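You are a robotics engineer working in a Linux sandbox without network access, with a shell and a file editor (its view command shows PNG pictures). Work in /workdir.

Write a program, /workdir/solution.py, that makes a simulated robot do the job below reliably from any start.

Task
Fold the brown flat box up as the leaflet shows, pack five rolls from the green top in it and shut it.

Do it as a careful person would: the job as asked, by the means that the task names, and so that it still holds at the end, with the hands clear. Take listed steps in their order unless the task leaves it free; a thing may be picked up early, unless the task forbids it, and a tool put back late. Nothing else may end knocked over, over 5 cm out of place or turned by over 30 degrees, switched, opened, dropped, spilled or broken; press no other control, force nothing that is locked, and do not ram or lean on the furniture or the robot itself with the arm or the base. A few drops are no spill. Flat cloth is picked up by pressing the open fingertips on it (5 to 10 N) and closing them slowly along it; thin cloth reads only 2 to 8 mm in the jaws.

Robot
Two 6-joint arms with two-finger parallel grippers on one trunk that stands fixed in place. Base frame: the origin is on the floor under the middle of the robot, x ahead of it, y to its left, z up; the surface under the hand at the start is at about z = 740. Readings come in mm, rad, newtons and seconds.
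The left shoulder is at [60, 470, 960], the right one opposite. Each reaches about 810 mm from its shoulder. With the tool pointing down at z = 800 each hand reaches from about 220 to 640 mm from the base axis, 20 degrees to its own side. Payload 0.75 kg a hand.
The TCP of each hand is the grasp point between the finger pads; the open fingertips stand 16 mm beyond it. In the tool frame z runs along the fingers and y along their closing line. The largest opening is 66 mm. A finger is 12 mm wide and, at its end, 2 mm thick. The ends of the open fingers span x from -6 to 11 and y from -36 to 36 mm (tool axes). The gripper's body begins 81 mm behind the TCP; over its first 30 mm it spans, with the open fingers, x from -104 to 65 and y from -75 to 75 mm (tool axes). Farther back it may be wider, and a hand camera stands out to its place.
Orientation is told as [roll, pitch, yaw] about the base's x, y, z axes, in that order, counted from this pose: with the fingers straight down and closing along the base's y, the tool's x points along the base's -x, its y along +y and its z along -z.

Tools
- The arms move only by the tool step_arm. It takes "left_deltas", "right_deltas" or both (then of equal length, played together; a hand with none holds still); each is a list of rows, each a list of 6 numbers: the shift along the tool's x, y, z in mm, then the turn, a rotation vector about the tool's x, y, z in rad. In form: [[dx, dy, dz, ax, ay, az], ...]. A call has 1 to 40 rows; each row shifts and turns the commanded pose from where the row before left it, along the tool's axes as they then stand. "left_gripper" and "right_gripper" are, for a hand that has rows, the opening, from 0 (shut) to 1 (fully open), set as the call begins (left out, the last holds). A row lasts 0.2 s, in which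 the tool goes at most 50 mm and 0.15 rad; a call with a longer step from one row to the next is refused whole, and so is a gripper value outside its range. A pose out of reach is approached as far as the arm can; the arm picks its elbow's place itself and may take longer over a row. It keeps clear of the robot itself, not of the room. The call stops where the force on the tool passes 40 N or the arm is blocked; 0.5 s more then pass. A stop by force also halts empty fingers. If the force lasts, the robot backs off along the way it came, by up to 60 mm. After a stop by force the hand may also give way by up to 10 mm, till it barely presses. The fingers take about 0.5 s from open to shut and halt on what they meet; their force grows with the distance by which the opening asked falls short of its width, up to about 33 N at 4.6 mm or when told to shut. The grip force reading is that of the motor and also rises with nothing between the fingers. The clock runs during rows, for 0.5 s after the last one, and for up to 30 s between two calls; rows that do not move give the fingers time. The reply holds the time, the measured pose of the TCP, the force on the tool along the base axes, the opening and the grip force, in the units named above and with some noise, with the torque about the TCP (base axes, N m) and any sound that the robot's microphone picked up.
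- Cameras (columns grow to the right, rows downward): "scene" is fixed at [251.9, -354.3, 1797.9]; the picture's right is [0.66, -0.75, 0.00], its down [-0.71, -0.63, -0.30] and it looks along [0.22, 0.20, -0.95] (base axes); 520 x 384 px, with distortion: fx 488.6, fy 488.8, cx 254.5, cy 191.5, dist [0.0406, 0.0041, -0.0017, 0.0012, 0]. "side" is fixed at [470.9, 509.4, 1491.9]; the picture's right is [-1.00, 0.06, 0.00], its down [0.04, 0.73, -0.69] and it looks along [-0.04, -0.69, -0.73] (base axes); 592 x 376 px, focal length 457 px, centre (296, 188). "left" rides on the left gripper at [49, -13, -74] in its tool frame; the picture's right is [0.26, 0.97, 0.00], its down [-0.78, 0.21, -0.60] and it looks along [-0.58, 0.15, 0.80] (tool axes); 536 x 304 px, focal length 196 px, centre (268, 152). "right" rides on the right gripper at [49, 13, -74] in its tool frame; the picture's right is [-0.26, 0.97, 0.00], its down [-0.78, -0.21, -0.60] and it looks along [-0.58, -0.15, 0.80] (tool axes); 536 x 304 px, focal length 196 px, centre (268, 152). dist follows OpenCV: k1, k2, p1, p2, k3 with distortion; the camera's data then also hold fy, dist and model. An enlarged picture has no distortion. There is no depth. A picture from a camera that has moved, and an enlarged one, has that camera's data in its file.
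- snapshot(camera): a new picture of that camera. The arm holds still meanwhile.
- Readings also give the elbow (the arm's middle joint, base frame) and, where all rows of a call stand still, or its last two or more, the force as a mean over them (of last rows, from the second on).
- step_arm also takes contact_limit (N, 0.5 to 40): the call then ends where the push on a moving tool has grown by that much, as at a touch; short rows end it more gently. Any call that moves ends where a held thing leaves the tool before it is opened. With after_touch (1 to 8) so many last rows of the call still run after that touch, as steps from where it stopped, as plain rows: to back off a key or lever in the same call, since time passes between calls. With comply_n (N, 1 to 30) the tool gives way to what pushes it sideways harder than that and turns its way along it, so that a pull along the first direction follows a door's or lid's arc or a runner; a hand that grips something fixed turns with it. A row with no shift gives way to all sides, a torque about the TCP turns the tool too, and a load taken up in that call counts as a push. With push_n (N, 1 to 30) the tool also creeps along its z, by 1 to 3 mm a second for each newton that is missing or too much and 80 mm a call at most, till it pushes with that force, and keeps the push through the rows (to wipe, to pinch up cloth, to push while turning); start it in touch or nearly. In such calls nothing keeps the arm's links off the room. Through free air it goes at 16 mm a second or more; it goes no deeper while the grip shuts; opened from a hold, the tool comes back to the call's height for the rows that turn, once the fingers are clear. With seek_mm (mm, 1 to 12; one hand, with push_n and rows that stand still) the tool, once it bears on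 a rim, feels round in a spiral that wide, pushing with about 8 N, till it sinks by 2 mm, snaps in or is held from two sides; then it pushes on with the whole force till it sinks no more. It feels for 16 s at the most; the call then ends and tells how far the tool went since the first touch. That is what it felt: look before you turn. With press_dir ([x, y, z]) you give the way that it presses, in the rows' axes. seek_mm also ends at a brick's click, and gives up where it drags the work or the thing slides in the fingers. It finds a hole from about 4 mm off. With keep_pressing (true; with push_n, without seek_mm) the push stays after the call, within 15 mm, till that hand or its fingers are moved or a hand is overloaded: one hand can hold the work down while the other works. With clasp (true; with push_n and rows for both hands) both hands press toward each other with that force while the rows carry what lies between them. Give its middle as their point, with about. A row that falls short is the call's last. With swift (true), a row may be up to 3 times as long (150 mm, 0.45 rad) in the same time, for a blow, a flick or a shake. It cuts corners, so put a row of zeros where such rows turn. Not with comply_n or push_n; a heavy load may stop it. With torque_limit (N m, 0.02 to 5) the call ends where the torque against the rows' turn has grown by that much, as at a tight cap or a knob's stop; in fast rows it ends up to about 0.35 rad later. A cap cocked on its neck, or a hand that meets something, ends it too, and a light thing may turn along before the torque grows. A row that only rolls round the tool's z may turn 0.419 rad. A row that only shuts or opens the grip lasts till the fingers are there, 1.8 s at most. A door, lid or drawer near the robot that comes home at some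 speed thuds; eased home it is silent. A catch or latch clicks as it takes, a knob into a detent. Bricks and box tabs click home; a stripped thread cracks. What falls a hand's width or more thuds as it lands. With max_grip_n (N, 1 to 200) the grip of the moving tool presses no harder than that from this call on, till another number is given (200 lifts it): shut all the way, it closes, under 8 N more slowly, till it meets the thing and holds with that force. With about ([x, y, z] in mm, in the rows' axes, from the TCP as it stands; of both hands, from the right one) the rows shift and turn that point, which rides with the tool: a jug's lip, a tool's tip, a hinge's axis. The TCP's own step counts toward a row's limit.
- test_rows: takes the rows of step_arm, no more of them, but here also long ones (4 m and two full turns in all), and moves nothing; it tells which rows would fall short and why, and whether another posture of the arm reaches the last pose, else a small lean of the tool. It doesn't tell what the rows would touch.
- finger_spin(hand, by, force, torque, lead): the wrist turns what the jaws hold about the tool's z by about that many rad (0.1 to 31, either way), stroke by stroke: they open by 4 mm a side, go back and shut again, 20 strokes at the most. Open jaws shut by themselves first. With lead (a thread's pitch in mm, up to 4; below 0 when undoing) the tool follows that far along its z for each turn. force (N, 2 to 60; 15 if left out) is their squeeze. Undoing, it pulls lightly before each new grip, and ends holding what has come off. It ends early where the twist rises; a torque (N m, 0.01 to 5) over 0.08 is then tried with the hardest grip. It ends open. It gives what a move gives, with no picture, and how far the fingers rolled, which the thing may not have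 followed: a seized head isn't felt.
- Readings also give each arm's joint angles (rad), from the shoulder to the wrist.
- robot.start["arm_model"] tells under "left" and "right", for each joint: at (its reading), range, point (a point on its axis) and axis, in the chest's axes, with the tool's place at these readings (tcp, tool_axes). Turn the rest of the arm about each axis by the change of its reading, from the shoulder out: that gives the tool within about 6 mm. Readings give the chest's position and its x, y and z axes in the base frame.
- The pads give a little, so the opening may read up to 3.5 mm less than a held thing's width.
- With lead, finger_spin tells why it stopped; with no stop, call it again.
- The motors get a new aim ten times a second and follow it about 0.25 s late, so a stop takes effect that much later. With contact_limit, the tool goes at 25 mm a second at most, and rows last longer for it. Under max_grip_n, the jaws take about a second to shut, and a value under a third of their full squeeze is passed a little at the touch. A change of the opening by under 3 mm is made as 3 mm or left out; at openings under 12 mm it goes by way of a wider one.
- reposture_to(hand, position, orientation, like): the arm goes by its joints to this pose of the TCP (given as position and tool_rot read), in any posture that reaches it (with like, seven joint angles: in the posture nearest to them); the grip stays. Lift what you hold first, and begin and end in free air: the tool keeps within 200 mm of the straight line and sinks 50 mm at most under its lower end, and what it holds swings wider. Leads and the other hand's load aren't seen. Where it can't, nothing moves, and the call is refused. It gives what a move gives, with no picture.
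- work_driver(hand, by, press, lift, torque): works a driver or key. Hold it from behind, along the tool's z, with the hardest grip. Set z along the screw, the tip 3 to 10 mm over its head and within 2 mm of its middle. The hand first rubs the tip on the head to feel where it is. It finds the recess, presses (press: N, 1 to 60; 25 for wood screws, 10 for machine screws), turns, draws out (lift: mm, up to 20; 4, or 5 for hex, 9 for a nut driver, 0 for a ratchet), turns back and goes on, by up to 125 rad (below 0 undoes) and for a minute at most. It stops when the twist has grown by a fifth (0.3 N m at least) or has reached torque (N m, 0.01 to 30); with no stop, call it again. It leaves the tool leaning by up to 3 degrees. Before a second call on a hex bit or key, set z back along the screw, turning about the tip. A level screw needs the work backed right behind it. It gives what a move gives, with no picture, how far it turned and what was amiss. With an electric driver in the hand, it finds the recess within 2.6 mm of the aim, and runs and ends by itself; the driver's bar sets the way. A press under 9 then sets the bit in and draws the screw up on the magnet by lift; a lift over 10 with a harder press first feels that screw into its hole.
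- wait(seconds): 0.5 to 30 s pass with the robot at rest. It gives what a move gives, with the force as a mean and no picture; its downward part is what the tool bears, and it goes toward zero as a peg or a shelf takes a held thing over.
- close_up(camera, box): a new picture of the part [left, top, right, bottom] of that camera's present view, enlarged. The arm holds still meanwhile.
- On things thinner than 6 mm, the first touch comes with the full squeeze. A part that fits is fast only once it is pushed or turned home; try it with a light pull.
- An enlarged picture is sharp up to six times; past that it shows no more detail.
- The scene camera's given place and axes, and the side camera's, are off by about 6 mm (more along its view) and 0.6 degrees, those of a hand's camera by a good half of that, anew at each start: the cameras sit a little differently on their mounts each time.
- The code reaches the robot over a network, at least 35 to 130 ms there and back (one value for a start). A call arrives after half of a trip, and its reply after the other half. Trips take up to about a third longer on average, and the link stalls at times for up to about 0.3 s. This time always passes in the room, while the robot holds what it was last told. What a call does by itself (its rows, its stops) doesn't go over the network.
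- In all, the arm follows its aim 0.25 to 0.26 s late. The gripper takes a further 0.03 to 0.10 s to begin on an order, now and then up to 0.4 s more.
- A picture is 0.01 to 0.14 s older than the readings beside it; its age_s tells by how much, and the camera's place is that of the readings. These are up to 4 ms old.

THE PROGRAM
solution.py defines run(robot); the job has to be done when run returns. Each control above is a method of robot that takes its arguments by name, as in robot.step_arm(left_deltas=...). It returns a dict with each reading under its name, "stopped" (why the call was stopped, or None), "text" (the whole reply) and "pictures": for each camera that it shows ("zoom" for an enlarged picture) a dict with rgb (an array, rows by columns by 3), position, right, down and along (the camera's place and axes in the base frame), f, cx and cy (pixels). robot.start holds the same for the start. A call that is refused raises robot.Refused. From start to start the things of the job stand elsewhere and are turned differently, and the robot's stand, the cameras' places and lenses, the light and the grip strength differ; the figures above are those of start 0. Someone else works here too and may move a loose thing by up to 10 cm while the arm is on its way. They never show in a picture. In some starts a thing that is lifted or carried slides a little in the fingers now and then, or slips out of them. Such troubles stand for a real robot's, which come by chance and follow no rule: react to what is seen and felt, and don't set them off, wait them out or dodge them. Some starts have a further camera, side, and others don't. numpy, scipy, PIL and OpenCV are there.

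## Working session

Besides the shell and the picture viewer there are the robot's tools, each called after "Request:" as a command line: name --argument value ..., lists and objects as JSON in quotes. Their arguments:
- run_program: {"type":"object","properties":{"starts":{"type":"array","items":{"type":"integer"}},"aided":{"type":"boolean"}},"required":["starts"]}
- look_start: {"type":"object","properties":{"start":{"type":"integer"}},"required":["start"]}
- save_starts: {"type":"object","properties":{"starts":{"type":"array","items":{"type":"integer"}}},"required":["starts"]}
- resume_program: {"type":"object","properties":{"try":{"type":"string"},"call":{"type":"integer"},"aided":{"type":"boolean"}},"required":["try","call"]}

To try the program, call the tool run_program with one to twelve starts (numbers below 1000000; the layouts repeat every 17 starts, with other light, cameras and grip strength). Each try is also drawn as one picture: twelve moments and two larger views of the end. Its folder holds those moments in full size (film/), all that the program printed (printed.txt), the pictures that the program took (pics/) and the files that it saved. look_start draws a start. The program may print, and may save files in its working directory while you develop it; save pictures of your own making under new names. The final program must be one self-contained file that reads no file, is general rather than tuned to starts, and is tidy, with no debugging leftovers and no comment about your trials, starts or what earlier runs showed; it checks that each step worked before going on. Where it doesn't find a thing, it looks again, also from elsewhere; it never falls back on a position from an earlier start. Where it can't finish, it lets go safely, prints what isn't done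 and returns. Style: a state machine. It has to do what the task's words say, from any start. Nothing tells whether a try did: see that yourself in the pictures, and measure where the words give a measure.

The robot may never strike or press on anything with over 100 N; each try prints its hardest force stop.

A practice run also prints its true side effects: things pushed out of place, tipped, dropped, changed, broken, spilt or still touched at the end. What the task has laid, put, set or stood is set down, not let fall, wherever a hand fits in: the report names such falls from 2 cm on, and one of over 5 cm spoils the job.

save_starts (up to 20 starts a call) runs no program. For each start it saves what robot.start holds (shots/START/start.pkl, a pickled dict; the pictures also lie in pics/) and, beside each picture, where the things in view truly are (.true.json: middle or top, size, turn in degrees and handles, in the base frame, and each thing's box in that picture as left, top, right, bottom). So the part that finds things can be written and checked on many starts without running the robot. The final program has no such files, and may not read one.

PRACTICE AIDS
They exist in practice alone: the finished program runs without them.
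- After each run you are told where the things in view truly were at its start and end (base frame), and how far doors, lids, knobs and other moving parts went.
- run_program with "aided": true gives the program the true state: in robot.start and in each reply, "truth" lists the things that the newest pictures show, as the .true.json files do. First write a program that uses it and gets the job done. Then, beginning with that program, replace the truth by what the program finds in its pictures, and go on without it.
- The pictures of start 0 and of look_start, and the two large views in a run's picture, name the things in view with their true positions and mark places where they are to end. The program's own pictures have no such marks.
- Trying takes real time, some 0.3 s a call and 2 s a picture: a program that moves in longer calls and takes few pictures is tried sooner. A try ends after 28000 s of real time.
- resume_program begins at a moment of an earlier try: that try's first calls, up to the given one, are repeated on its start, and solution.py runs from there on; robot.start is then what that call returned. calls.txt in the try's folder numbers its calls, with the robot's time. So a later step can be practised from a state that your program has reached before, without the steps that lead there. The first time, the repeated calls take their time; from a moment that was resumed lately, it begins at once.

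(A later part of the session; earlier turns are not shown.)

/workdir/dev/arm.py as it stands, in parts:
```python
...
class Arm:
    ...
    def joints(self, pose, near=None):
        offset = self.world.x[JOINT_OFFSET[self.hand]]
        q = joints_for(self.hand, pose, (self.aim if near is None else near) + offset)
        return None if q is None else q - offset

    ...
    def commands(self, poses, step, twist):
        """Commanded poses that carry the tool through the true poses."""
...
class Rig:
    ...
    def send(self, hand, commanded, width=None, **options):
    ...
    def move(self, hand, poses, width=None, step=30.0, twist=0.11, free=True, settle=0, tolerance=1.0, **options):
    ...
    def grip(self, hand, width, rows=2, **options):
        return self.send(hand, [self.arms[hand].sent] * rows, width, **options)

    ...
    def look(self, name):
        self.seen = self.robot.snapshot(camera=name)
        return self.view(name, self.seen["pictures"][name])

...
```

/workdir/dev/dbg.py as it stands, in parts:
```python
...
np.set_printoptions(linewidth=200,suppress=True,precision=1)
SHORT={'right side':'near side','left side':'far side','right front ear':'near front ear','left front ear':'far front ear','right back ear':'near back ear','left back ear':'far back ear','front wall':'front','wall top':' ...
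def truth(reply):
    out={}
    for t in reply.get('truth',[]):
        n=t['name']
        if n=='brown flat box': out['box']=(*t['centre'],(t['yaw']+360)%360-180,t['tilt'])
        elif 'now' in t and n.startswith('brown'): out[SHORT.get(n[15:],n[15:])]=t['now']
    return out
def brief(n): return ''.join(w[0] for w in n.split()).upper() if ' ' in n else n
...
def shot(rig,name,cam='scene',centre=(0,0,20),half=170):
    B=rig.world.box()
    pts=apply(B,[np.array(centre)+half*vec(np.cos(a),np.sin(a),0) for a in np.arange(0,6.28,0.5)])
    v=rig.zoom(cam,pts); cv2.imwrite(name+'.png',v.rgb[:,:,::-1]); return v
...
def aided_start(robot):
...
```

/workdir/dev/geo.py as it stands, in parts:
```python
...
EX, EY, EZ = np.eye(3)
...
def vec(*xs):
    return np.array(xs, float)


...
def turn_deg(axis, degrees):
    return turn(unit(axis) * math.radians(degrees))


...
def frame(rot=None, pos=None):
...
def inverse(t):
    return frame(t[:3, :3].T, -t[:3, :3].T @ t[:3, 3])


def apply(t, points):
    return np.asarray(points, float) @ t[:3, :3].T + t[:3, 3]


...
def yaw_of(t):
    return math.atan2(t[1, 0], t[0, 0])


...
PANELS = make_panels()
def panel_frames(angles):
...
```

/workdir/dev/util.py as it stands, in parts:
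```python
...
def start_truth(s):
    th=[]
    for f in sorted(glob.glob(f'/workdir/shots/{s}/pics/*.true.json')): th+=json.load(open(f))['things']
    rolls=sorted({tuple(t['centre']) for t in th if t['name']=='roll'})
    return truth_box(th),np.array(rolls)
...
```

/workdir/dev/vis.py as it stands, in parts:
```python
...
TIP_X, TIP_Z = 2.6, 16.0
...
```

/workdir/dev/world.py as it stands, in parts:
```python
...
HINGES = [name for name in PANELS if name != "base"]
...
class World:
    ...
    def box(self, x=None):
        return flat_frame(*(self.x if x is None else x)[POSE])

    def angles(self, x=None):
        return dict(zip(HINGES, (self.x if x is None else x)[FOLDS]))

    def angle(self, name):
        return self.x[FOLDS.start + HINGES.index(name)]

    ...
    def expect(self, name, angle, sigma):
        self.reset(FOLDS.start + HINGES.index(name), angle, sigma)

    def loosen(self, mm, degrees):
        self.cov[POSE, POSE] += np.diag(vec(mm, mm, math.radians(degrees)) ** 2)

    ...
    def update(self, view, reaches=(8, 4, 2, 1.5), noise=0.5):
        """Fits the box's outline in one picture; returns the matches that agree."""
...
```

View /workdir/start0/pics/000_scene.png

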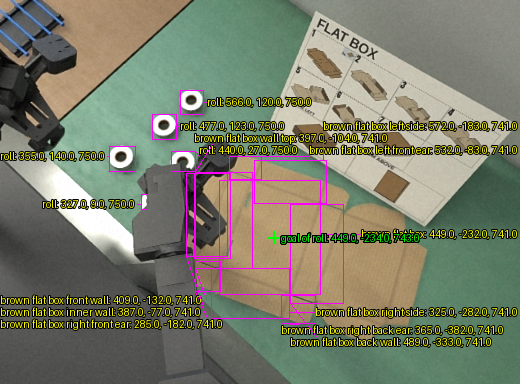

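```bash
cd /workdir; ls tmp pics shots/0 shots/0/* runs/007_start14 runs/007_start14/*; cat runs/007_start14/printed.txt; cat dev/util.py dev/build.py dev/mont.py last.sh
```

```text
runs/007_start14/a-1.png
runs/007_start14/a1.png
runs/007_start14/b-1.png
runs/007_start14/b1.png
runs/007_start14/c-1.png
runs/007_start14/c1.png
runs/007_start14/calls.txt
runs/007_start14/film.png
runs/007_start14/printed.txt
runs/007_start14/solution.py
shots/0/start.pkl

pics:

runs/007_start14:
a-1.png
a1.png
b-1.png
b1.png
c-1.png
c1.png
calls.txt
film
film.png
pics
printed.txt
solution.py

runs/007_start14/film:
00_0s.png
01_11s.png
02_17s.png
03_32s.png
04_38s.png
05_62s.png
06_73s.png
07_85s.png
08_90s.png
09_112s.png
10_122s.png
11_133s.png

runs/007_start14/pics:
000_left.json
000_left.png
000_right.json
000_right.png
000_scene.json
000_scene.png
000_side.json
000_side.png
004_right.json
004_right.png
006_right.json
006_right.png
009_right.json
009_right.png
014_right.json
014_right.png
034_right.json
034_right.png
035_zoom.json
035_zoom.png
038_zoom.json
038_zoom.png
051_right.json
051_right.png
071_right.json
071_right.png
072_zoom.json
072_zoom.png
075_zoom.json
075_zoom.png

shots/0:
pics
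start.pkl

shots/0/pics:
000_left.json
000_left.png
000_left.true.json
000_right.json
000_right.png
000_right.true.json
000_scene.json
000_scene.png
000_scene.true.json
000_side.json
000_side.png
000_side.true.json

tmp:
a.png
b.png
blank.png
cal14.pkl
m.png
m1.png
m2.png
scene 277
right 253
175 [ 1.1  0.9 -0.8 -3.3  0.9 -0.4] [ 432.8 -153.5   -0. ] (np.float64(2.4652305518295927), 0.3943230734281839)
90 [ 1.1  0.9 -0.9 -3.3  1.  -0.5] [ 433.  -153.5   -0. ] (np.float64(1.60033429641178), 0.3592513280233933)
117 [ 1.1  0.8 -0.8 -3.4  1.  -0.3] [ 432.7 -153.7   -0. ] (np.float64(1.0924059039301965), 0.321342001445802)
19 hover: tips[-96.2  -0.8   8.6][-162.3   -0.6    6.6] w66.1 g0.1 F[ 0.  1. -8.]  433 -153 741 -2 0
21 down: tips[-92.6   1.7   1.7][-158.4    1.9   -0.9] w65.8 g0.1 F[ -8. -13.  18.]  434 -152 741 -2 0
26 grip: tips[-92.9   3.2   1.8][-157.3    3.2   -0.8] w64.4 g7.8 F[-5. -9. 19.]  435 -151 741 -3 0
27 t5: tips[-92.6   3.6   1.9][-156.4    3.6    6.7] w64.0 g8.7 F[ -8. -10.  13.] NS=8 436 -151 741 -3 0
28 t10: tips[-92.7   3.6   1.8][-155.1    3.7   12.1] w63.3 g7.5 F[ -9. -10.  14.] NS=14 436 -151 741 -3 0
30 t15: tips[-92.6   3.6   1.9][-153.6    3.7   17.5] w63.0 g8.1 F[-10. -10.  15.] NS=20 436 -151 741 -3 0
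32 t20: tips[-98.8   4.4   2. ][-145.9    4.2   18.8] w50.0 g0.2 F[-2. -1. 10.] NS=8 436 -150 741 -3 0
33 t25: tips[-104.6    3.6    2.3][-131.2    3.4   14.7] w29.4 g0.0 F[-8. -8.  8.] NS=8 432 -150 741 -2 0
34 t30: tips[-98.9   5.4   1.8][-123.3    5.3   16. ] w28.3 g0.1 F[-14.  -9.  14.] NS=8 437 -149 741 -3 0
36 t35: tips[-97.9   5.8   1.8][-121.1    5.7   18.1] w28.3 g0.1 F[-14.  -9.  14.] NS=8 438 -148 741 -3 0
37 t40: tips[-97.7   5.8   2.2][-119.4    5.6   20.5] w28.3 g0.1 F[-13.  -8.  14.] NS=8 438 -148 741 -3 0
38 t45: tips[-97.7   5.9   2. ][-117.8    5.7   21.9] w28.3 g0.1 F[-14.  -9.  15.] NS=8 438 -148 741 -3 0
STOPPED stopped in row 1 (right hand): the force on the tool passed its limit at 41 N (the readings are from after the stop); the commanded pose is now the measured one
39 open: tips[-89.2   8.6   1.9][-128.1    8.3   42.1] w56.0 g0.1 F[2. 2. 0.] front=1 NS=8 446 -147 742 -4 0
41 up: tips[-100.6   -1.7   73.4][-140.2   -1.9  113.5] w56.3 g0.3 F[12. 10. -6.] back=-3 NS=8 434 -156 819 -3 3
52 wait: tips[-100.6   -1.7   73.4][-140.2   -1.9  113.5] w56.3 g0.5 F[12. 10. -6.] back=-3 NS=8 433 -156 823 -3 4
62 wait: tips[-100.6   -1.7   73.4][-140.2   -1.9  113.5] w56.3 g0.6 F[12. 10. -6.] back=-3 NS=8 433 -155 825 -3 5
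73 wait: tips[-100.6   -1.7   73.4][-140.2   -1.9  113.5] w56.3 g0.1 F[12. 10. -6.] back=-3 NS=8 433 -155 827 -3 5
83 hover: tips[161.8   0.3   5.3][96.1 -0.1  7.4] w65.8 g0.1 F[-20. -13.   7.] back=13 NFE=0 NS=43 NW=7 669 -162 819 -3 45
85 down: tips[167.    3.3   3.4][101.5   3.1   4.2] w65.5 g0.1 F[ 4.  1. 15.] back=15 NFE=0 NS=45 NW=8 673 -161 818 -3 45
86 grip: tips[150.3   4.3   1.6][119.5   4.3   1.9] w30.8 g0.4 F[ 1. -0. 10.] back=11 front=1 NFE=1 NS=42 NW=6 665 -161 815 -4 43
88 t5: tips[131.9   2.5   7.8][101.3   2.4   4.7] w30.8 g0.1 F[19. 13. -2.] back=5 front=1 NFE=1 NS=32 NW=3 652 -166 815 -7 38
89 t10: tips[130.2   2.3  10.7][100.3   2.3   5. ] w30.4 g0.1 F[16. 10. -2.] back=5 front=1 NFE=1 NS=27 NW=3 651 -168 817 -8 38
90 t15: tips[129.    2.2  13.4][99.8  2.2  5.1] w30.4 g0.1 F[15. 10. -2.] back=5 front=1 NFE=1 NS=24 NW=3 651 -169 819 -8 37
91 t20: tips[128.2   2.5  15.9][99.7  2.6  5.2] w30.4 g0.1 F[12.  9. -1.] back=5 front=1 NFE=1 NS=24 NW=3 651 -169 819 -8 37
93 t25: tips[127.    2.6  18.8][99.6  2.8  5.6] w30.4 g0.0 F[12.  9. -2.] back=5 front=1 NFE=1 NS=24 NW=3 651 -169 819 -8 37
94 t30: tips[125.2   2.7  21.1][99.3  2.7  5.7] w30.1 g0.1 F[13.  8. -3.] back=5 front=1 NFE=1 NS=24 NW=3 651 -169 819 -8 37
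95 t35: tips[123.6   3.   23.2][99.   3.   5.8] w30.1 g0.1 F[11.  8. -3.] back=5 front=1 NFE=1 NS=24 NW=3 651 -169 819 -8 37
96 t40: tips[122.    3.   25.3][98.8  3.   5.6] w30.4 g0.2 F[ 9.  7. -3.] back=5 front=1 NFE=1 NS=24 NW=3 651 -169 819 -8 37
97 t45: tips[119.6   3.7  27.1][98.5  3.8  5.6] w30.1 g0.0 F[ 0. -1.  9.] back=5 front=1 NFE=1 NS=24 NW=3 651 -168 819 -8 37
99 open: tips[137.2   3.2  49.7][93.5  3.3  2.9] w64.0 g0.0 F[ 2. -3. 13.] back=10 NFE=1 NS=34 NW=4 648 -172 811 -9 38
101 up: tips[144.7   2.7 122.4][98.1  2.9 75.5] w66.1 g0.0 F[-0. -0. -7.] FBE=1 FS=1 NFE=1 NS=22 516 -150 742 -9 0
112 wait: tips[144.7   2.7 122.4][98.1  2.9 75.5] w66.1 g0.1 F[-0. -0. -7.] FBE=1 FS=1 NFE=1 NS=22 516 -150 742 -9 0
122 wait: tips[144.7   2.7 122.4][98.1  2.9 75.5] w66.1 g0.1 F[-0. -0. -7.] FBE=1 FS=1 NFE=1 NS=22 516 -150 742 -9 0
133 wait: tips[144.7   2.7 122.4][98.1  2.9 75.5] w66.1 g0.0 F[-0. -0. -7.] FBE=1 FS=1 NFE=1 NS=22 516 -150 742 -9 0
import json,glob,pickle
from geo import *
def truth_box(things):
    th={t['name']:t for t in things if t['name'].startswith('brown')}
    b=th.get('brown flat box')
    if b is None: return None
    yaw=np.radians(b['yaw']+180)
    return flat_frame(b['centre'][0],b['centre'][1],yaw)
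def start_truth(s):
    th=[]
    for f in sorted(glob.glob(f'/workdir/shots/{s}/pics/*.true.json')): th+=json.load(open(f))['things']
    rolls=sorted({tuple(t['centre']) for t in th if t['name']=='roll'})
    return truth_box(th),np.array(rolls)
def start(s): return pickle.load(open(f'/workdir/shots/{s}/start.pkl','rb'))
def load(p):
    c=json.load(open(p+'.json')); c={k:(np.array(v) if isinstance(v,list) else v) for k,v in c.items()}
    c['rgb']=np.ascontiguousarray(cv2.imread(p+'.png')[:,:,::-1]); return c
import sys,re
out=[]
for f in sys.argv[1:]:
    s=open('/workdir/dev/'+f+'.py').read()
    s=re.sub(r'^from \w+ import \*\n','',s,flags=re.M)
    out.append(s.strip('\n')+'\n')
open('/workdir/solution.py','w').write('\n\n'.join(out))
import sys,cv2,numpy as np
def mont(files,out,cols=2,w=780,gain=1.0):
    ims=[]
    for f in files:
        im=cv2.imread(f) if isinstance(f,str) else f
        h=int(round(im.shape[0]*w/im.shape[1]))
        im=cv2.resize(im,(w,h),interpolation=cv2.INTER_CUBIC if w>im.shape[1] else cv2.INTER_AREA)
        if gain!=1: im=(255*(im/255.)**(1/gain)).astype(np.uint8)
        if isinstance(f,str): cv2.putText(im,f.split('/')[-1][:-4],(4,16),0,0.55,(0,255,255),1,cv2.LINE_AA)
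        ims.append(im)
    rows=[]
    for i in range(0,len(ims),cols):
        r=ims[i:i+cols]; H=max(x.shape[0] for x in r)
        r=[np.pad(x,((0,H-x.shape[0]),(0,0),(0,0))) for x in r]
        while len(r)<cols: r.append(r[0]*0)
        rows.append(np.hstack(r))
    cv2.imwrite(out,np.vstack(rows))
if __name__=='__main__':
    mont(sys.argv[4:],'/workdir/tmp/m.png',int(sys.argv[1]),int(sys.argv[2]),float(sys.argv[3]))
#!/bin/bash
ls -d /workdir/runs/* | sort | tail -${1:-1}
```

View /workdir/tmp/blank.png

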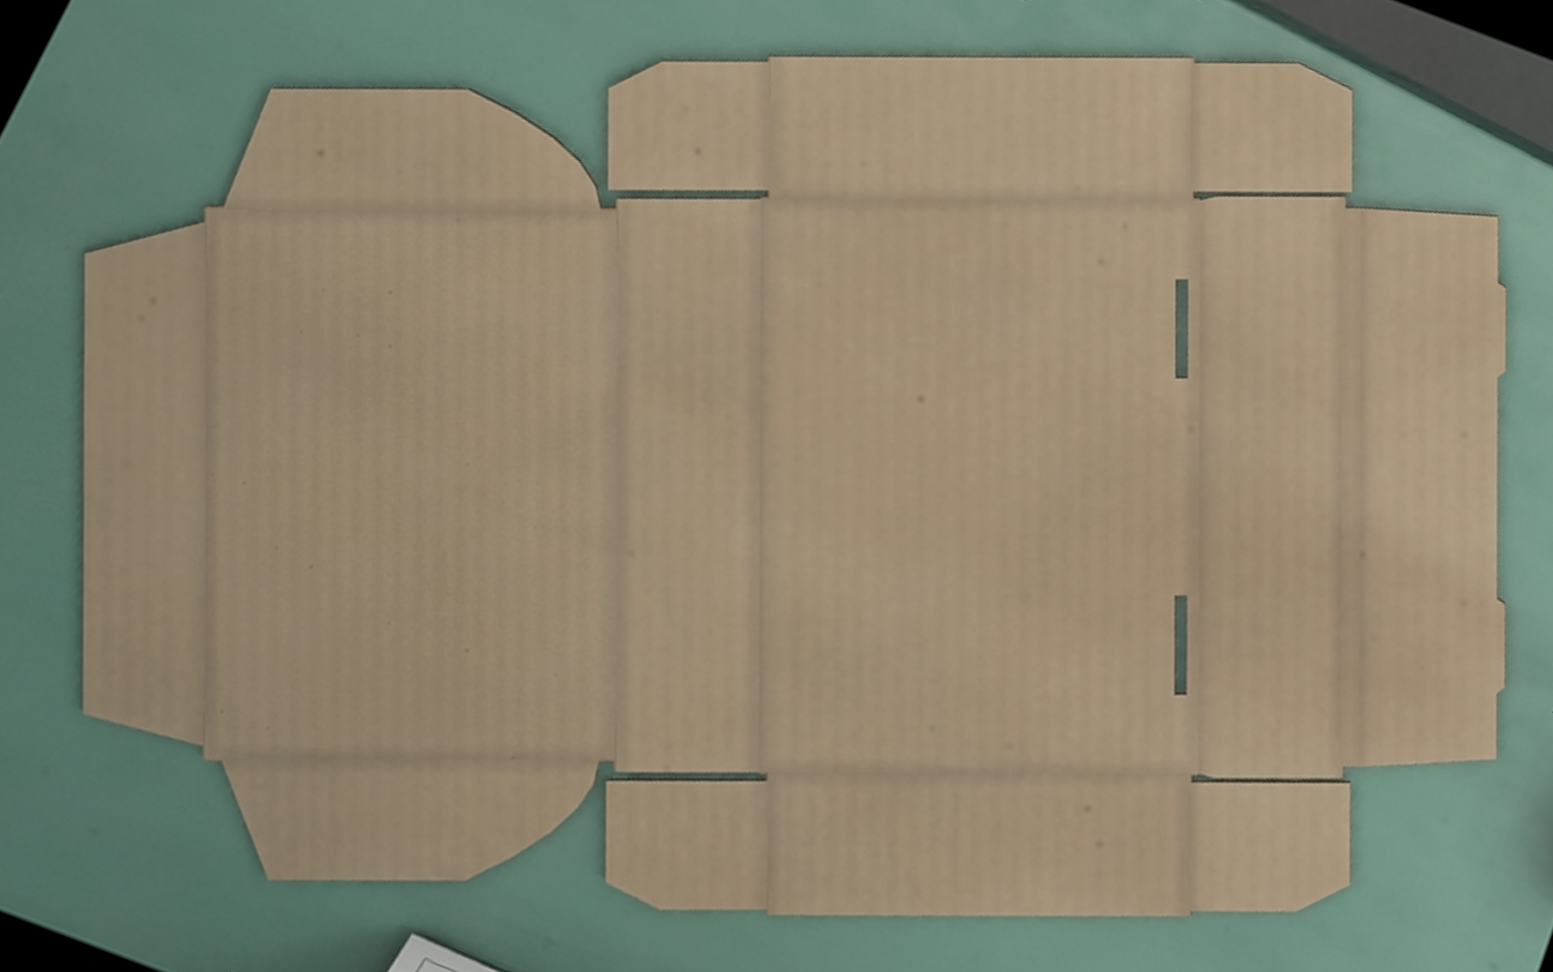

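```bash
cd /workdir; ls runs/002_start4 runs/002_start4/pics runs/003_start15; cat runs/007_start14/calls.txt | head -30; cat shots/0/pics/000_scene.true.json | head -150
```

```text
runs/002_start4:
box_a.png
box_all.png
box_b.png
box_c.png
box_d.png
calls.txt
film
film.png
leaf_a.png
leaf_all.png
leaf_b.png
leaf_c.png
leaf_d.png
pics
printed.txt
solution.py

runs/002_start4/pics:
000_left.json
000_left.png
000_right.json
000_right.png
000_scene.json
000_scene.png
000_side.json
000_side.png
001_zoom.json
001_zoom.png
002_zoom.json
002_zoom.png
003_zoom.json
003_zoom.png
004_zoom.json
004_zoom.png
005_zoom.json
005_zoom.png
007_scene.json
007_scene.png
008_zoom.json
008_zoom.png
009_zoom.json
009_zoom.png
010_zoom.json
010_zoom.png
011_zoom.json
011_zoom.png
012_zoom.json
012_zoom.png

runs/003_start15:
calls.txt
film
film.png
g0.png
g0t.png
g1.png
g1t.png
g2.png
g2t.png
g3.png
g3t.png
log.pkl
pics
printed.txt
solution.py
1 2.2 s step_arm
2 5.4 s step_arm
3 5.4 s snapshot
4 8.3 s step_arm
5 8.3 s snapshot
6 11.3 s step_arm
7 11.4 s snapshot
8 12.8 s step_arm
9 13.8 s step_arm
10 14.5 s step_arm
11 15.3 s step_arm
12 15.3 s snapshot
13 16.7 s step_arm
14 17.5 s step_arm
15 18.2 s step_arm
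16 19.0 s step_arm
17 20.6 s step_arm
18 26.1 s step_arm
19 27.3 s step_arm
20 28.5 s step_arm
21 29.7 s step_arm
22 31.9 s step_arm
23 33.2 s step_arm
24 34.4 s step_arm
25 35.5 s step_arm
26 36.6 s step_arm
27 37.8 s step_arm
28 37.9 s snapshot
29 37.9 s close_up
30 39.1 s step_arm
{"time_s": 0.0, "things": [{"name": "brown flat box", "centre": [449.0, -232.0, 741.0], "size": [213.0, 163.0, 3.0], "yaw": -158.0, "tilt": 0, "foot_top_z": [740.0, 743.0], "box": [219, 180, 320, 294]}, {"name": "roll", "centre": [477.0, 123.0, 750.0], "size": [54.0, 53.0, 20.0], "yaw": 84.0, "tilt": 0, "foot_top_z": [740.0, 760.0], "box": [152, 114, 176, 139]}, {"name": "brown flat box inside", "top": [449.0, -234.0, 743.0], "size": [186.0, 126.0], "yaw": -158.0}, {"name": "roll", "centre": [327.0, 9.0, 750.0], "size": [54.0, 53.0, 20.0], "yaw": -101.0, "tilt": 0, "foot_top_z": [740.0, 760.0], "box": [141, 194, 147, 209]}, {"name": "roll", "centre": [566.0, 120.0, 750.0], "size": [54.0, 53.0, 20.0], "yaw": 94.0, "tilt": 0, "foot_top_z": [740.0, 760.0], "box": [180, 90, 203, 114]}, {"name": "roll", "centre": [440.0, 27.0, 750.0], "size": [54.0, 53.0, 20.0], "yaw": 35.0, "tilt": 0, "foot_top_z": [740.0, 760.0], "box": [171, 151, 195, 171]}, {"name": "roll", "centre": [355.0, 140.0, 750.0], "size": [54.0, 53.0, 20.0], "yaw": -27.0, "tilt": 0, "foot_top_z": [740.0, 760.0], "box": [109, 146, 135, 171]}, {"name": "brown flat box right front ear", "centre": [285.0, -182.0, 741.0], "handles": [[281.0, -159.0, 741.0]], "moves": "turns", "axis": [0.93, 0.37, 0.0], "pivot": [296.0, -209.0, 741.0], "now": -0.0, "shut_open": [90.0, 0.0], "box": [195, 261, 220, 291]}, {"name": "brown flat box wall top", "centre": [397.0, -104.0, 741.0], "moves": "turns", "axis": [0.93, 0.37, 0.0], "pivot": [399.0, -107.0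, 741.0], "now": -0.0, "shut_open": [90.0, 0.0], "box": [194, 173, 230, 258]}, {"name": "brown flat box front wall", "centre": [409.0, -132.0, 741.0], "moves": "turns", "axis": [0.93, 0.37, 0.0], "pivot": [418.0, -157.0, 741.0], "now": -0.0, "shut_open": [90.0, 0.0], "box": [195, 172, 252, 268]}, {"name": "brown flat box inner wall", "centre": [387.0, -77.0, 741.0], "handles": [[380.0, -60.0, 741.0]], "moves": "turns", "axis": [0.93, 0.37, 0.0], "pivot": [396.0, -101.0, 741.0], "now": -0.0, "shut_open": [90.0, 0.0], "box": [186, 173, 227, 256]}, {"name": "brown flat box right side", "centre": [325.0, -282.0, 741.0], "moves": "turns", "axis": [-0.37, 0.93, 0.0], "pivot": [350.0, -272.0, 741.0], "now": 0.0, "shut_open": [90.0, 0.0], "box": [211, 268, 289, 318]}, {"name": "brown flat box left front ear", "centre": [532.0, -83.0, 741.0], "handles": [[514.0, -66.0, 741.0]], "moves": "turns", "axis": [0.93, 0.37, 0.0], "pivot": [544.0, -110.0, 741.0], "now": -0.0, "shut_open": [90.0, 0.0], "box": [229, 156, 261, 179]}, {"name": "brown flat box right back ear", "centre": [365.0, -382.0, 741.0], "handles": [[378.0, -401.0, 741.0]], "moves": "turns", "axis": [-0.93, -0.37, 0.0], "pivot": [354.0, -355.0, 741.0], "now": 0.0, "shut_open": [90.0, 0.0], "box": [281, 295, 315, 323]}, {"name": "brown flat box back wall", "centre": [489.0, -333.0, 741.0], "moves": "turns", "axis": [-0.93, -0.37, 0.0], "pivot": [479.0, -308.0, 741.0], "now": -0.0, "shut_open": [90.0, 0.0], "box": [290, 204, 343, 303]}, {"name": "brown flat box left side", "centre": [572.0, -183.0, 741.0], "moves": "turns", "axis": [0.37, -0.93, 0.0], "pivot": [548.0, -193.0, 741.0], "now": 0.0, "shut_open": [90.0, 0.0], "box": [254, 160, 326, 203]}]}
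```

View /workdir/runs/002_start4/leaf_all.png

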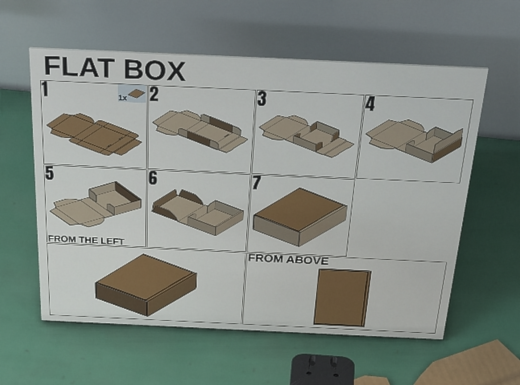

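```bash
cd /workdir/dev; cat > fold0.py <<'EOF'
from dbg import *
FLAP={'near side':(53.2,0),'far side':(53.2,0),'near wing':(44.7,-227),'far wing':(44.7,-227),'tuck':(45.1,0),'inner':(50.5,0)}
def hinge_frame(name,angles,along=0.0):
    """Origin on the crease; x outward in the parent's plane, z the parent's inner normal."""
    parent,point,axis,_=PANELS[name]
    a=vec(*axis,0)
    return panel_frames(angles)[parent]@frame(np.column_stack([np.cross(EZ,a),-a,EZ]),vec(*point,0)+np.abs(a)*along)
def jaws(H,inner,alpha,w,s,lean=0.0):
    R=turn_deg(-EY,alpha)@turn_deg(EX,lean)@np.column_stack([s*EY,s*EX,-EZ])
    return H@frame(R,np.array(inner,float)-R@vec(TIP_X,-s*w/2,TIP_Z))
def tell(rig,label,H,s,name,hand='right'):
    a=rig.arms[hand]; T=inverse(H)@a.pose
    tips=[apply(T,[TIP_X,k*s*a.width/2,TIP_Z]) for k in (-1,1)]
    e=T[:3,1]*s
    tr=truth(rig.reply)
    snd=[l for l in rig.reply['text'].split('\n') if ':' not in l or 'sound' in l or 'heard' in l]
    print(f"{rig.reply['t']:.0f} {label}: in{tips[0]} out{tips[1][[0,2]]} a{np.degrees(np.arctan2(e[2],e[0])):.1f} w{a.width:.1f} g{rig.reply[hand+'_grasp_force']:.1f} F{np.round(H[:3,:3].T@a.force)[[0,2]]} th={tr.get(name)}",
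          ' '.join(f'{brief(k)}={v:.0f}' for k,v in sorted(tr.items()) if k not in('box',name) and abs(v)>2), ' '.join(f'{v:.0f}' for v in tr.get('box',())), *snd)
def sync(rig,cam='scene'):
    """take hinge angles from the truth"""
    W=rig.world
    for k,v in truth(rig.reply).items():
        if k in HINGES: W.expect(k,v,0.5)
def best_sign(A,H):
    def cost(s):
        q=A.joints(jaws(H,(0,0,20),0,66,s))
        return 99 if q is None else abs(q[5])
    return min((1,-1),key=cost)
EOF
cat > e4.py <<'EOF'
from fold0 import *
def relook(rig):
    W=rig.world; v=rig.look('right'); sync(rig); W.loosen(5,1.5); return len(W.update(v,(12,8,4,2,1.5)))
def lever(rig,name,d,press,N,drift,amax=45,da=5):
    W=rig.world; A=rig.arms['right']; h='right'
    L,along=FLAP[name]
    H=W.box()@hinge_frame(name,W.angles(),along); s=best_sign(A,H)
    print('LEVER',name,d,press,N,drift,s)
    rig.move(h,jaws(H,(-d,0,90),-1.8,66,s),66,max_grip_n=200)
    rig.move(h,jaws(H,(-d,0,45),-1.8,66,s),settle=2)
    relook(rig); H=W.box()@hinge_frame(name,W.angles(),along)
    rig.move(h,jaws(H,(-d,0,7),-1.8,66,s),step=10,settle=4); tell(rig,'hover',H,s,name)
    rig.move(h,jaws(H,(-d,0,1.35-press),-1.8,66,s),step=4,free=False); tell(rig,'down',H,s,name)
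    th=np.radians(W.angle(name)); w=L*np.cos(th)+d
    rig.send(h,A.commands([jaws(H,(-d,0,1.35-press),-1.8,w+1,s)],max((65-w)/6,1),0.1),w+1); tell(rig,'near',H,s,name)
    rig.grip(h,max(w-18,0),rows=1,max_grip_n=N); tell(rig,'grip',H,s,name)
    for t in range(da,amax+1,da):
        w0=A.width
        rig.move(h,jaws(H,(-d-drift*t,0,1.35-press),t,A.width,s),twist=0.045,step=5,free=False); tell(rig,f't{t}',H,s,name)
        if A.width<w0-7: break
    rig.move(h,jaws(H,(-d-drift*t,0,12),t,A.width+4,s),A.width+4,step=10,free=False,max_grip_n=200)
    rig.move(h,jaws(H,(-d-drift*t,0,70),t/2,66,s),66); tell(rig,'up',H,s,name); sync(rig)
def overfold(rig,name,amaxs):
    W=rig.world; A=rig.arms['right']; h='right'
    L,along=FLAP[name]
    for amax in amaxs:
        H=W.box()@hinge_frame(name,W.angles(),along); s=best_sign(A,H)
        rig.move(h,jaws(H,(-15,0,80),0,66,s),66,settle=1,max_grip_n=200)
        relook(rig); H=W.box()@hinge_frame(name,W.angles(),along)
        th=W.angle(name); a0=max(th-90,-35)
        def held(a,w,r=L-28): return H@frame(turn_deg(-EY,a))@jaws(np.eye(4),(-w/2,0,r),0,w,s)
        rig.move(h,held(a0,50,L+15),50); rig.move(h,held(a0,50),step=15,settle=2); tell(rig,'straddle',H,s,name)
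        rig.grip(h,0,rows=1); tell(rig,'grip',H,s,name)
        rig.move(h,[held(a,0) for a in np.linspace(a0,amax-90,12)[1:]]); tell(rig,'over',H,s,name)
        rig.move(h,[held(a,0) for a in np.linspace(amax-90,amax-125,5)[1:]]); tell(rig,'back',H,s,name)
        rig.grip(h,50,rows=1); tell(rig,'open',H,s,name)
        rig.move(h,held(amax-125,50,L+30)); tell(rig,'up',H,s,name); sync(rig)
def run(robot):
    rig=aided_start(robot); W=rig.world
    for name,prm in (('near side',(4,10,7,0.1)),('far side',(4,10,10,0.1))):
        for k in range(3):
            lever(rig,name,*prm)
            if W.angle(name)>28: break
        if W.angle(name)>25: overfold(rig,name,(90,110,130,140))
        shot(rig,name.replace(' ','_'))
EOF
python3 build.py geo vis rob0 world arm dbg fold0 e4; python3 - <<'EOF'
import sys; sys.path.insert(0,'/workdir/dev')
from util import *
for s in range(17):
    B,r=start_truth(s); print(s,B[:2,3],round(np.degrees(yaw_of(B))), 'far hinge reach',round(np.linalg.norm(apply(B,[130,0,0])[:2]-[60,-470])))
EOF
```

```text
0 [ 449. -232.] 22 far hinge reach 585
1 [ 531. -317.] -1 far hinge reach 620
2 [ 435. -249.] -1 far hinge reach 550
3 [ 439. -175.] 2 far hinge reach 591
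4 [ 448. -245.] 27 far hinge reach 578
5 [ 481. -305.] 17 far hinge reach 582
6 [ 450. -174.] -9 far hinge reach 587
7 [ 447. -117.] -42 far hinge reach 552
8 [ 388. -252.] 2 far hinge reach 509
9 [ 457. -232.] -15 far hinge reach 561
10 [ 447. -235.] 24 far hinge reach 582
11 [ 411. -333.] 26 far hinge reach 506
12 [ 404. -219.] -12 far hinge reach 522
13 [ 479. -197.] -13 far hinge reach 598
14 [ 433. -153.] -2 far hinge reach 592
15 [ 447. -162.] -5 far hinge reach 596
16 [ 516. -298.] -9 far hinge reach 604
```

Request:
run_program --starts '[8]' --aided true

```text
start 8: the program ran to its end; ended at 160 s after 152 calls; force stops 0; side effects: none; picture: runs/008_start8/film.png
truly, at the start (base frame, mm): brown flat box middle [388.0, -252.0, 741.0], turned -178.0 degrees; roll middle [541.0, 22.0, 750.0], turned 78.0 degrees; brown flat box inside top [388.0, -254.0, 743.0], turned -178.0 degrees; roll middle [358.0, 151.0, 750.0], turned -65.0 degrees; roll middle [452.0, 35.0, 750.0], turned -12.0 degrees; roll middle [493.0, 164.0, 750.0], turned 92.0 degrees; roll middle [309.0, 36.0, 750.0], turned -82.0 degrees; brown flat box front wall middle [384.0, -144.0, 741.0], turned to -0.0 degrees (shut 90.0, open 0.0); brown flat box right side middle [255.0, -257.0, 741.0], turned to 0.0 degrees (shut 90.0, open 0.0); brown flat box wall top middle [383.0, -114.0, 741.0], turned to -0.0 degrees (shut 90.0, open 0.0); brown flat box right front ear middle [251.0, -149.0, 741.0], turned to -0.0 degrees (shut 90.0, open 0.0); brown flat box back wall middle [392.0, -360.0, 741.0], turned to -0.0 degrees (shut 90.0, open 0.0); brown flat box inner wall middle [382.0, -85.0, 741.0], turned to -0.0 degrees (shut 90.0, open 0.0); brown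 flat box right back ear middle [259.0, -364.0, 741.0], turned to 0.0 degrees (shut 90.0, open 0.0); brown flat box left side middle [521.0, -247.0, 741.0], turned to 0.0 degrees (shut 90.0, open 0.0); brown flat box left front ear middle [517.0, -140.0, 741.0], turned to -0.0 degrees (shut 90.0, open 0.0)
truly, at the end (base frame, mm): brown flat box middle [419.0, -247.0, 741.0], turned -174.0 degrees; roll middle [541.0, 22.0, 750.0], turned 78.0 degrees; brown flat box inside top [419.0, -248.0, 743.0], turned -174.0 degrees; roll middle [358.0, 151.0, 750.0], turned -65.0 degrees; roll middle [452.0, 35.0, 750.0], turned -12.0 degrees; roll middle [493.0, 164.0, 750.0], turned 92.0 degrees; roll middle [309.0, 36.0, 750.0], turned -82.0 degrees; brown flat box left side middle [552.0, -233.0, 741.0], turned to -0.0 degrees (shut 90.0, open 0.0); brown flat box left back ear middle [562.0, -340.0, 742.0], turned to 0.1 degrees (shut 90.0, open 0.0); brown flat box left front ear middle [541.0, -126.0, 742.0], turned to 0.2 degrees (shut 90.0, open 0.0); brown flat box back wall middle [430.0, -354.0, 741.0], turned to 0.0 degrees (shut 90.0, open 0.0); brown flat box front wall middle [408.0, -139.0, 742.0], turned to 0.0 degrees (shut 90.0, open 0.0); brown flat box wall top middle [405.0, -109.0, 742.0], turned to -0.0 degrees (shut 90.0, open 0.0); brown flat box left lid wing middle [562.0, -448.0, 742.0], turned to 0.1 degrees (shut 90.0, open 0.0); box leaflet middle [780.0, -328.0, 873.0], turned -82.0 degrees; brown flat box inner wall middle [403.0, -80.0, 742.0], turned to -0.0 degrees (shut 90.0, open 0.0)
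truly, parts that move: brown flat box front wall turns from 90 (shut) to 0 (open) degrees: -0 at the start, -0 to -0 on the way, 0 at the end; brown flat box right side turns from 90 (shut) to 0 (open) degrees: 0 at the start, 0 to 0 on the way, 0 at the end; brown flat box wall top turns from 90 (shut) to 0 (open) degrees: -0 at the start, -0 to -0 on the way, -0 at the end; brown flat box right front ear turns from 90 (shut) to 0 (open) degrees: -0 at the start, -0 to -0 on the way, -0 at the end; brown flat box back wall turns from 90 (shut) to 0 (open) degrees: -0 at the start, -0 to -0 on the way, 0 at the end; brown flat box inner wall turns from 90 (shut) to 0 (open) degrees: -0 at the start, -0 to -0 on the way, -0 at the end; brown flat box right back ear turns from 90 (shut) to 0 (open) degrees: 0 at the start, 0 to 0 on the way, 0 at the end; brown flat box left side turns from 90 (shut) to 0 (open) degrees: 0 at the start, 0 to 0 on the way, -0 at the end
8.1 50.5] out[41.2 51.8] a1.9 w39.9 g0.1 F[10. -3.] th=-0.0  419 -247 741 6 0
125 t5: in[ -3.7 -20.5  51.3] out[35.6 57.7] a9.2 w39.9 g0.0 F[14. -4.] th=-0.0  419 -247 741 6 0
126 t10: in[ -4.7 -20.7  51.6] out[34.  61.3] a14.1 w39.9 g0.1 F[13. -4.] th=-0.0  419 -247 741 6 0
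127 t15: in[ -5.4 -20.7  51.9] out[32.4 64.7] a18.7 w39.9 g0.0 F[13. -4.] th=-0.0  419 -247 741 6 0
128 t20: in[ -7.5 -20.   51.4] out[29.  67.4] a23.7 w39.9 g0.1 F[12. -5.] th=-0.0  419 -247 741 6 0
129 t25: in[-10.  -19.8  51.8] out[25.1 70.7] a28.2 w39.9 g0.0 F[10. -6.] th=-0.0  419 -247 741 6 0
130 t30: in[-13.7 -18.7  50.6] out[20.  71.8] a32.2 w39.9 g0.1 F[11. -6.] th=-0.0  419 -247 741 6 0
131 t35: in[-18.1 -22.3  48. ] out[14.1 71.5] a36.1 w39.9 g0.2 F[ 9. -6.] th=-0.0  419 -247 741 6 0
132 t40: in[-19.3 -29.6  46.4] out[10.9 72.5] a40.8 w39.9 g0.1 F[ 4. -1.] th=-0.0  419 -247 741 6 0
133 t45: in[-28.7 -39.   25.7] out[ 0.2 53.2] a43.7 w39.9 g0.1 F[2. 4.] th=-0.0  419 -247 741 6 0
135 up: in[-14.5 -15.8 130.7] out[ 44.7 160. ] a26.3 w66.0 g0.1 F[-10.  -0.] th=-0.0  419 -247 741 6 0
LEVER far side 4 10 10 0.1 -1
144 hover: in[-4.1 -1.   6.9] out[61.8  5. ] a-1.7 w66.0 g0.0 F[-16.   3.] th=-0.0  419 -247 741 6 0
146 down: in[34.6 18.2 50.5] out[100.   59.8] a8.1 w66.0 g0.0 F[21. -4.] th=-0.0  419 -247 741 6 0
147 near: in[-5.2 -5.1 52.7] out[52.8 55. ] a2.3 w58.1 g0.0 F[16. -4.] th=-0.0  419 -247 741 6 0
149 grip: in[ 1.6 -6.3 53.3] out[41.4 54.7] a2.0 w39.9 g0.0 F[16. -4.] th=-0.0  419 -247 741 6 0
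150 t5: in[ -2.5 -21.3  55.1] out[36.8 61.6] a9.5 w39.9 g0.0 F[15. -4.] th=-0.0  419 -247 741 6 0
151 t10: in[ -3.1 -20.8  55.2] out[35.5 65.1] a14.5 w39.9 g0.0 F[14. -4.] th=-0.0  419 -247 741 6 0
152 t15: in[ -4.2 -21.5  55.7] out[33.5 68.7] a19.1 w39.9 g0.1 F[14. -5.] th=-0.0  419 -247 741 6 0
153 t20: in[ -6.  -20.9  55.7] out[30.4 71.9] a24.0 w39.9 g0.0 F[12. -4.] th=-0.0  419 -247 741 6 0
154 t25: in[ -7.6 -19.8  55.7] out[27.4 74.8] a28.5 w39.9 g0.1 F[12. -5.] th=-0.0  419 -247 741 6 0
155 t30: in[-10.1 -18.6  54.2] out[23.3 76. ] a33.2 w39.9 g0.1 F[12. -6.] th=-0.0  419 -247 741 6 0
156 t35: in[-15.2 -19.1  52.3] out[16.9 76. ] a36.5 w39.9 g0.1 F[10. -7.] th=-0.0  419 -247 741 6 0
157 t40: in[-18.  -25.   50.4] out[12.1 76.7] a41.1 w39.9 g0.0 F[ 9. -6.] th=-0.0  419 -247 741 6 0
158 t45: in[-26.6 -34.   33.6] out[ 2.1 61.2] a44.0 w39.9 g0.1 F[3. 3.] th=-0.0  419 -247 741 6 0
160 up: in[-14.2 -18.  112.6] out[ 45.8 140.2] a24.7 w66.0 g0.1 F[-11.   1.] th=-0.0  419 -247 741 6 0
```

```bash
cd /workdir; head -40 $(./last.sh)/printed.txt; grep -A4 LEVER $(./last.sh)/printed.txt | tail -22
```

```text
scene 262
right 217
154 [-1.1  0.3 -0.2  2.4  0.7 -0.5] [ 387.6 -251.7    0. ] (np.float64(1.974128105196423), 0.7345515155351684)
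90 [-1.   0.3 -0.2  2.3  0.7 -0.3] [ 387.6 -251.7    0. ] (np.float64(0.8246613409984167), 0.43339380765761265)
47 [-1.   0.3 -0.2  2.3  0.7 -0.3] [ 387.5 -251.8    0. ] (np.float64(1.621690330261759), 0.5211197596376544)
LEVER near side 4 10 7 0.1 1
20 hover: in[-4.3  0.6 11.5] out[61.6  9. ] a-2.2 w66.0 g0.0 F[-1.  5.] th=0.0  388 -252 741 2 0
21 down: in[-5.1  2.7 11.4] out[60.8  8.7] a-2.3 w66.0 g0.1 F[-1.  3.] th=0.0  388 -252 741 2 0
22 near: in[-1.4  0.9 11.4] out[56.6  9.3] a-2.1 w58.1 g0.1 F[6. 3.] th=0.0  388 -252 741 2 0
24 grip: in[ 7.2  0.9 11.2] out[47.5 10. ] a-1.8 w40.3 g0.1 F[1. 2.] th=0.0  388 -252 741 2 0
25 t5: in[-1.2  0.6 12.2] out[38.9 15.4] a4.6 w40.3 g0.0 F[8. 3.] th=0.0  388 -252 741 2 0
26 t10: in[-1.6  0.5 11.7] out[38.1 18.4] a9.6 w40.3 g0.0 F[7. 3.] th=0.0  388 -252 741 2 0
27 t15: in[-1.9  0.8 11.9] out[37.1 22.2] a14.7 w40.3 g0.1 F[7. 3.] th=0.0  388 -252 741 2 0
28 t20: in[-2.6  0.7 11.5] out[35.4 24.9] a19.5 w40.3 g0.0 F[7. 3.] th=0.0  388 -252 741 2 0
29 t25: in[-3.7  0.5 11.6] out[32.9 28.5] a24.8 w40.3 g0.0 F[8. 3.] th=0.0  388 -252 741 2 0
30 t30: in[-4.3  1.8 11.5] out[30.7 31.5] a29.6 w40.3 g0.0 F[9. 3.] th=0.0  388 -252 741 2 0
31 t35: in[-4.5  0.6 11.3] out[28.7 34.2] a34.6 w40.3 g0.1 F[8. 4.] th=0.0  388 -252 741 2 0
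32 t40: in[-4.9  0.  11. ] out[26.1 36.9] a39.8 w40.3 g0.0 F[8. 3.] th=0.0  388 -252 741 2 0
33 t45: in[-5.4  0.6 10.7] out[23.2 39.1] a44.7 w40.3 g0.0 F[9. 3.] th=0.0  388 -252 741 2 0
35 up: in[-5.6 -1.7 91.9] out[ 55.6 116.4] a21.8 w66.0 g0.1 F[-9. -2.] th=0.0  388 -252 741 2 0
LEVER near side 4 10 7 0.1 1
44 hover: in[-1.8  0.9 11.1] out[64.1  8.5] a-2.2 w66.0 g0.0 F[3. 5.] th=0.0  388 -252 741 2 0
45 down: in[-6.9 -0.7 22.8] out[59.  18.7] a-3.5 w66.0 g0.1 F[-1.  4.] th=0.0  388 -252 741 2 0
46 near: in[ 6.3  3.9 20.3] out[64.3 18.2] a-2.1 w58.1 g0.0 F[3. 3.] th=0.0  388 -252 741 2 0
48 grip: in[16.8  4.9 19.6] out[55.7 18.3] a-1.9 w38.9 g0.0 F[0. 5.] th=0.0  388 -252 741 2 0
49 t5: in[ 8.2  5.  19.7] out[47.  22.9] a4.7 w38.9 g0.0 F[6. 2.] th=0.0  388 -252 741 2 0
50 t10: in[ 7.9  4.9 19.6] out[46.3 26.2] a9.8 w38.9 g0.1 F[7. 3.] th=0.0  388 -252 741 2 0
51 t15: in[ 7.   4.9 19.6] out[44.6 29.6] a14.9 w38.9 g0.1 F[8. 3.] th=0.0  388 -252 741 2 0
52 t20: in[ 6.6  4.7 19.8] out[43.2 32.9] a19.7 w38.9 g0.2 F[7. 3.] th=0.0  388 -252 741 2 0
53 t25: in[ 6.5  4.7 19.3] out[41.8 35.6] a24.8 w38.9 g0.0 F[7. 2.] th=0.0  388 -252 741 2 0
54 t30: in[ 5.9  4.5 19.4] out[39.6 38.8] a29.9 w38.9 g0.0 F[8. 2.] th=0.0  388 -252 741 2 0
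55 t35: in[ 5.7  4.5 20.3] out[37.6 42.5] a34.8 w38.9 g0.1 F[8. 3.] th=0.0  388 -252 741 2 0
56 t40: in[ 5.   4.8 19.4] out[34.9 44.2] a39.7 w38.9 g0.0 F[8. 3.] th=0.0  388 -252 741 2 0
57 t45: in[ 4.4  4.7 19.2] out[32.  46.6] a44.8 w38.9 g0.0 F[8. 4.] th=0.0  388 -252 741 2 0
60 up: in[ 0.3  1.2 96.6] out[ 61.7 120.6] a21.3 w66.0 g0.0 F[-8. -3.] th=0.0  388 -252 741 2 0
LEVER near side 4 10 7 0.1 1
68 hover: in[-2.8 11.7 12.9] out[63.1  9.5] a-3.0 w66.0 g0.1 F[3. 5.] th=0.0  388 -252 741 2 0
70 down: in[-13.3   3.6  41.4] out[52.4 35.4] a-5.2 w66.0 g0.0 F[-4.  1.] th=0.0  388 -252 741 2 0
70 near: in[10.3  9.2 34.9] out[68.2 31.5] a-3.5 w58.1 g0.0 F[-4. -1.] th=0.0  388 -252 741 2 0
72 grip: in[21.3  9.9 34. ] out[60.2 31.9] a-3.2 w38.9 g0.1 F[-1.  1.] th=0.0  388 -252 741 2 0
68 hover: in[-2.8 11.7 12.9] out[63.1  9.5] a-3.0 w66.0 g0.1 F[3. 5.] th=0.0  388 -252 741 2 0
70 down: in[-13.3   3.6  41.4] out[52.4 35.4] a-5.2 w66.0 g0.0 F[-4.  1.] th=0.0  388 -252 741 2 0
70 near: in[10.3  9.2 34.9] out[68.2 31.5] a-3.5 w58.1 g0.0 F[-4. -1.] th=0.0  388 -252 741 2 0
72 grip: in[21.3  9.9 34. ] out[60.2 31.9] a-3.2 w38.9 g0.1 F[-1.  1.] th=0.0  388 -252 741 2 0
--
LEVER far side 4 10 10 0.1 -1
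95 hover: in[ 32.4  22.4 109.8] out[ 97.7 119.8] a8.7 w66.0 g0.0 F[ 0. -6.] th=-0.0  419 -247 741 6 0
96 down: in[40.6 24.1 79.8] out[105.4  91.8] a10.5 w66.0 g0.0 F[3. 4.] th=-0.0  419 -247 741 6 0
97 near: in[-4.4 -8.9 49.3] out[53.7 52.2] a2.8 w58.1 g0.0 F[13. -5.] th=-0.0  419 -247 741 6 0
99 grip: in[  4.  -11.3  50.3] out[44.2 52.1] a2.6 w40.3 g0.1 F[14. -4.] th=-0.0  419 -247 741 6 0
--
LEVER far side 4 10 10 0.1 -1
119 hover: in[-4.6  0.9  6.7] out[61.3  4.4] a-2.0 w66.0 g0.0 F[-5.  3.] th=-0.0  419 -247 741 6 0
121 down: in[28.7 19.4 47.2] out[94.3 54.8] a6.6 w66.0 g0.0 F[16. -5.] th=-0.0  419 -247 741 6 0
122 near: in[-7.4 -7.2 49.9] out[50.6 51.9] a2.0 w58.1 g0.0 F[11. -5.] th=-0.0  419 -247 741 6 0
124 grip: in[ 1.4 -8.1 50.5] out[41.2 51.8] a1.9 w39.9 g0.1 F[10. -3.] th=-0.0  419 -247 741 6 0
--
LEVER far side 4 10 10 0.1 -1
144 hover: in[-4.1 -1.   6.9] out[61.8  5. ] a-1.7 w66.0 g0.0 F[-16.   3.] th=-0.0  419 -247 741 6 0
146 down: in[34.6 18.2 50.5] out[100.   59.8] a8.1 w66.0 g0.0 F[21. -4.] th=-0.0  419 -247 741 6 0
147 near: in[-5.2 -5.1 52.7] out[52.8 55. ] a2.3 w58.1 g0.0 F[16. -4.] th=-0.0  419 -247 741 6 0
149 grip: in[ 1.6 -6.3 53.3] out[41.4 54.7] a2.0 w39.9 g0.0 F[16. -4.] th=-0.0  419 -247 741 6 0
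```

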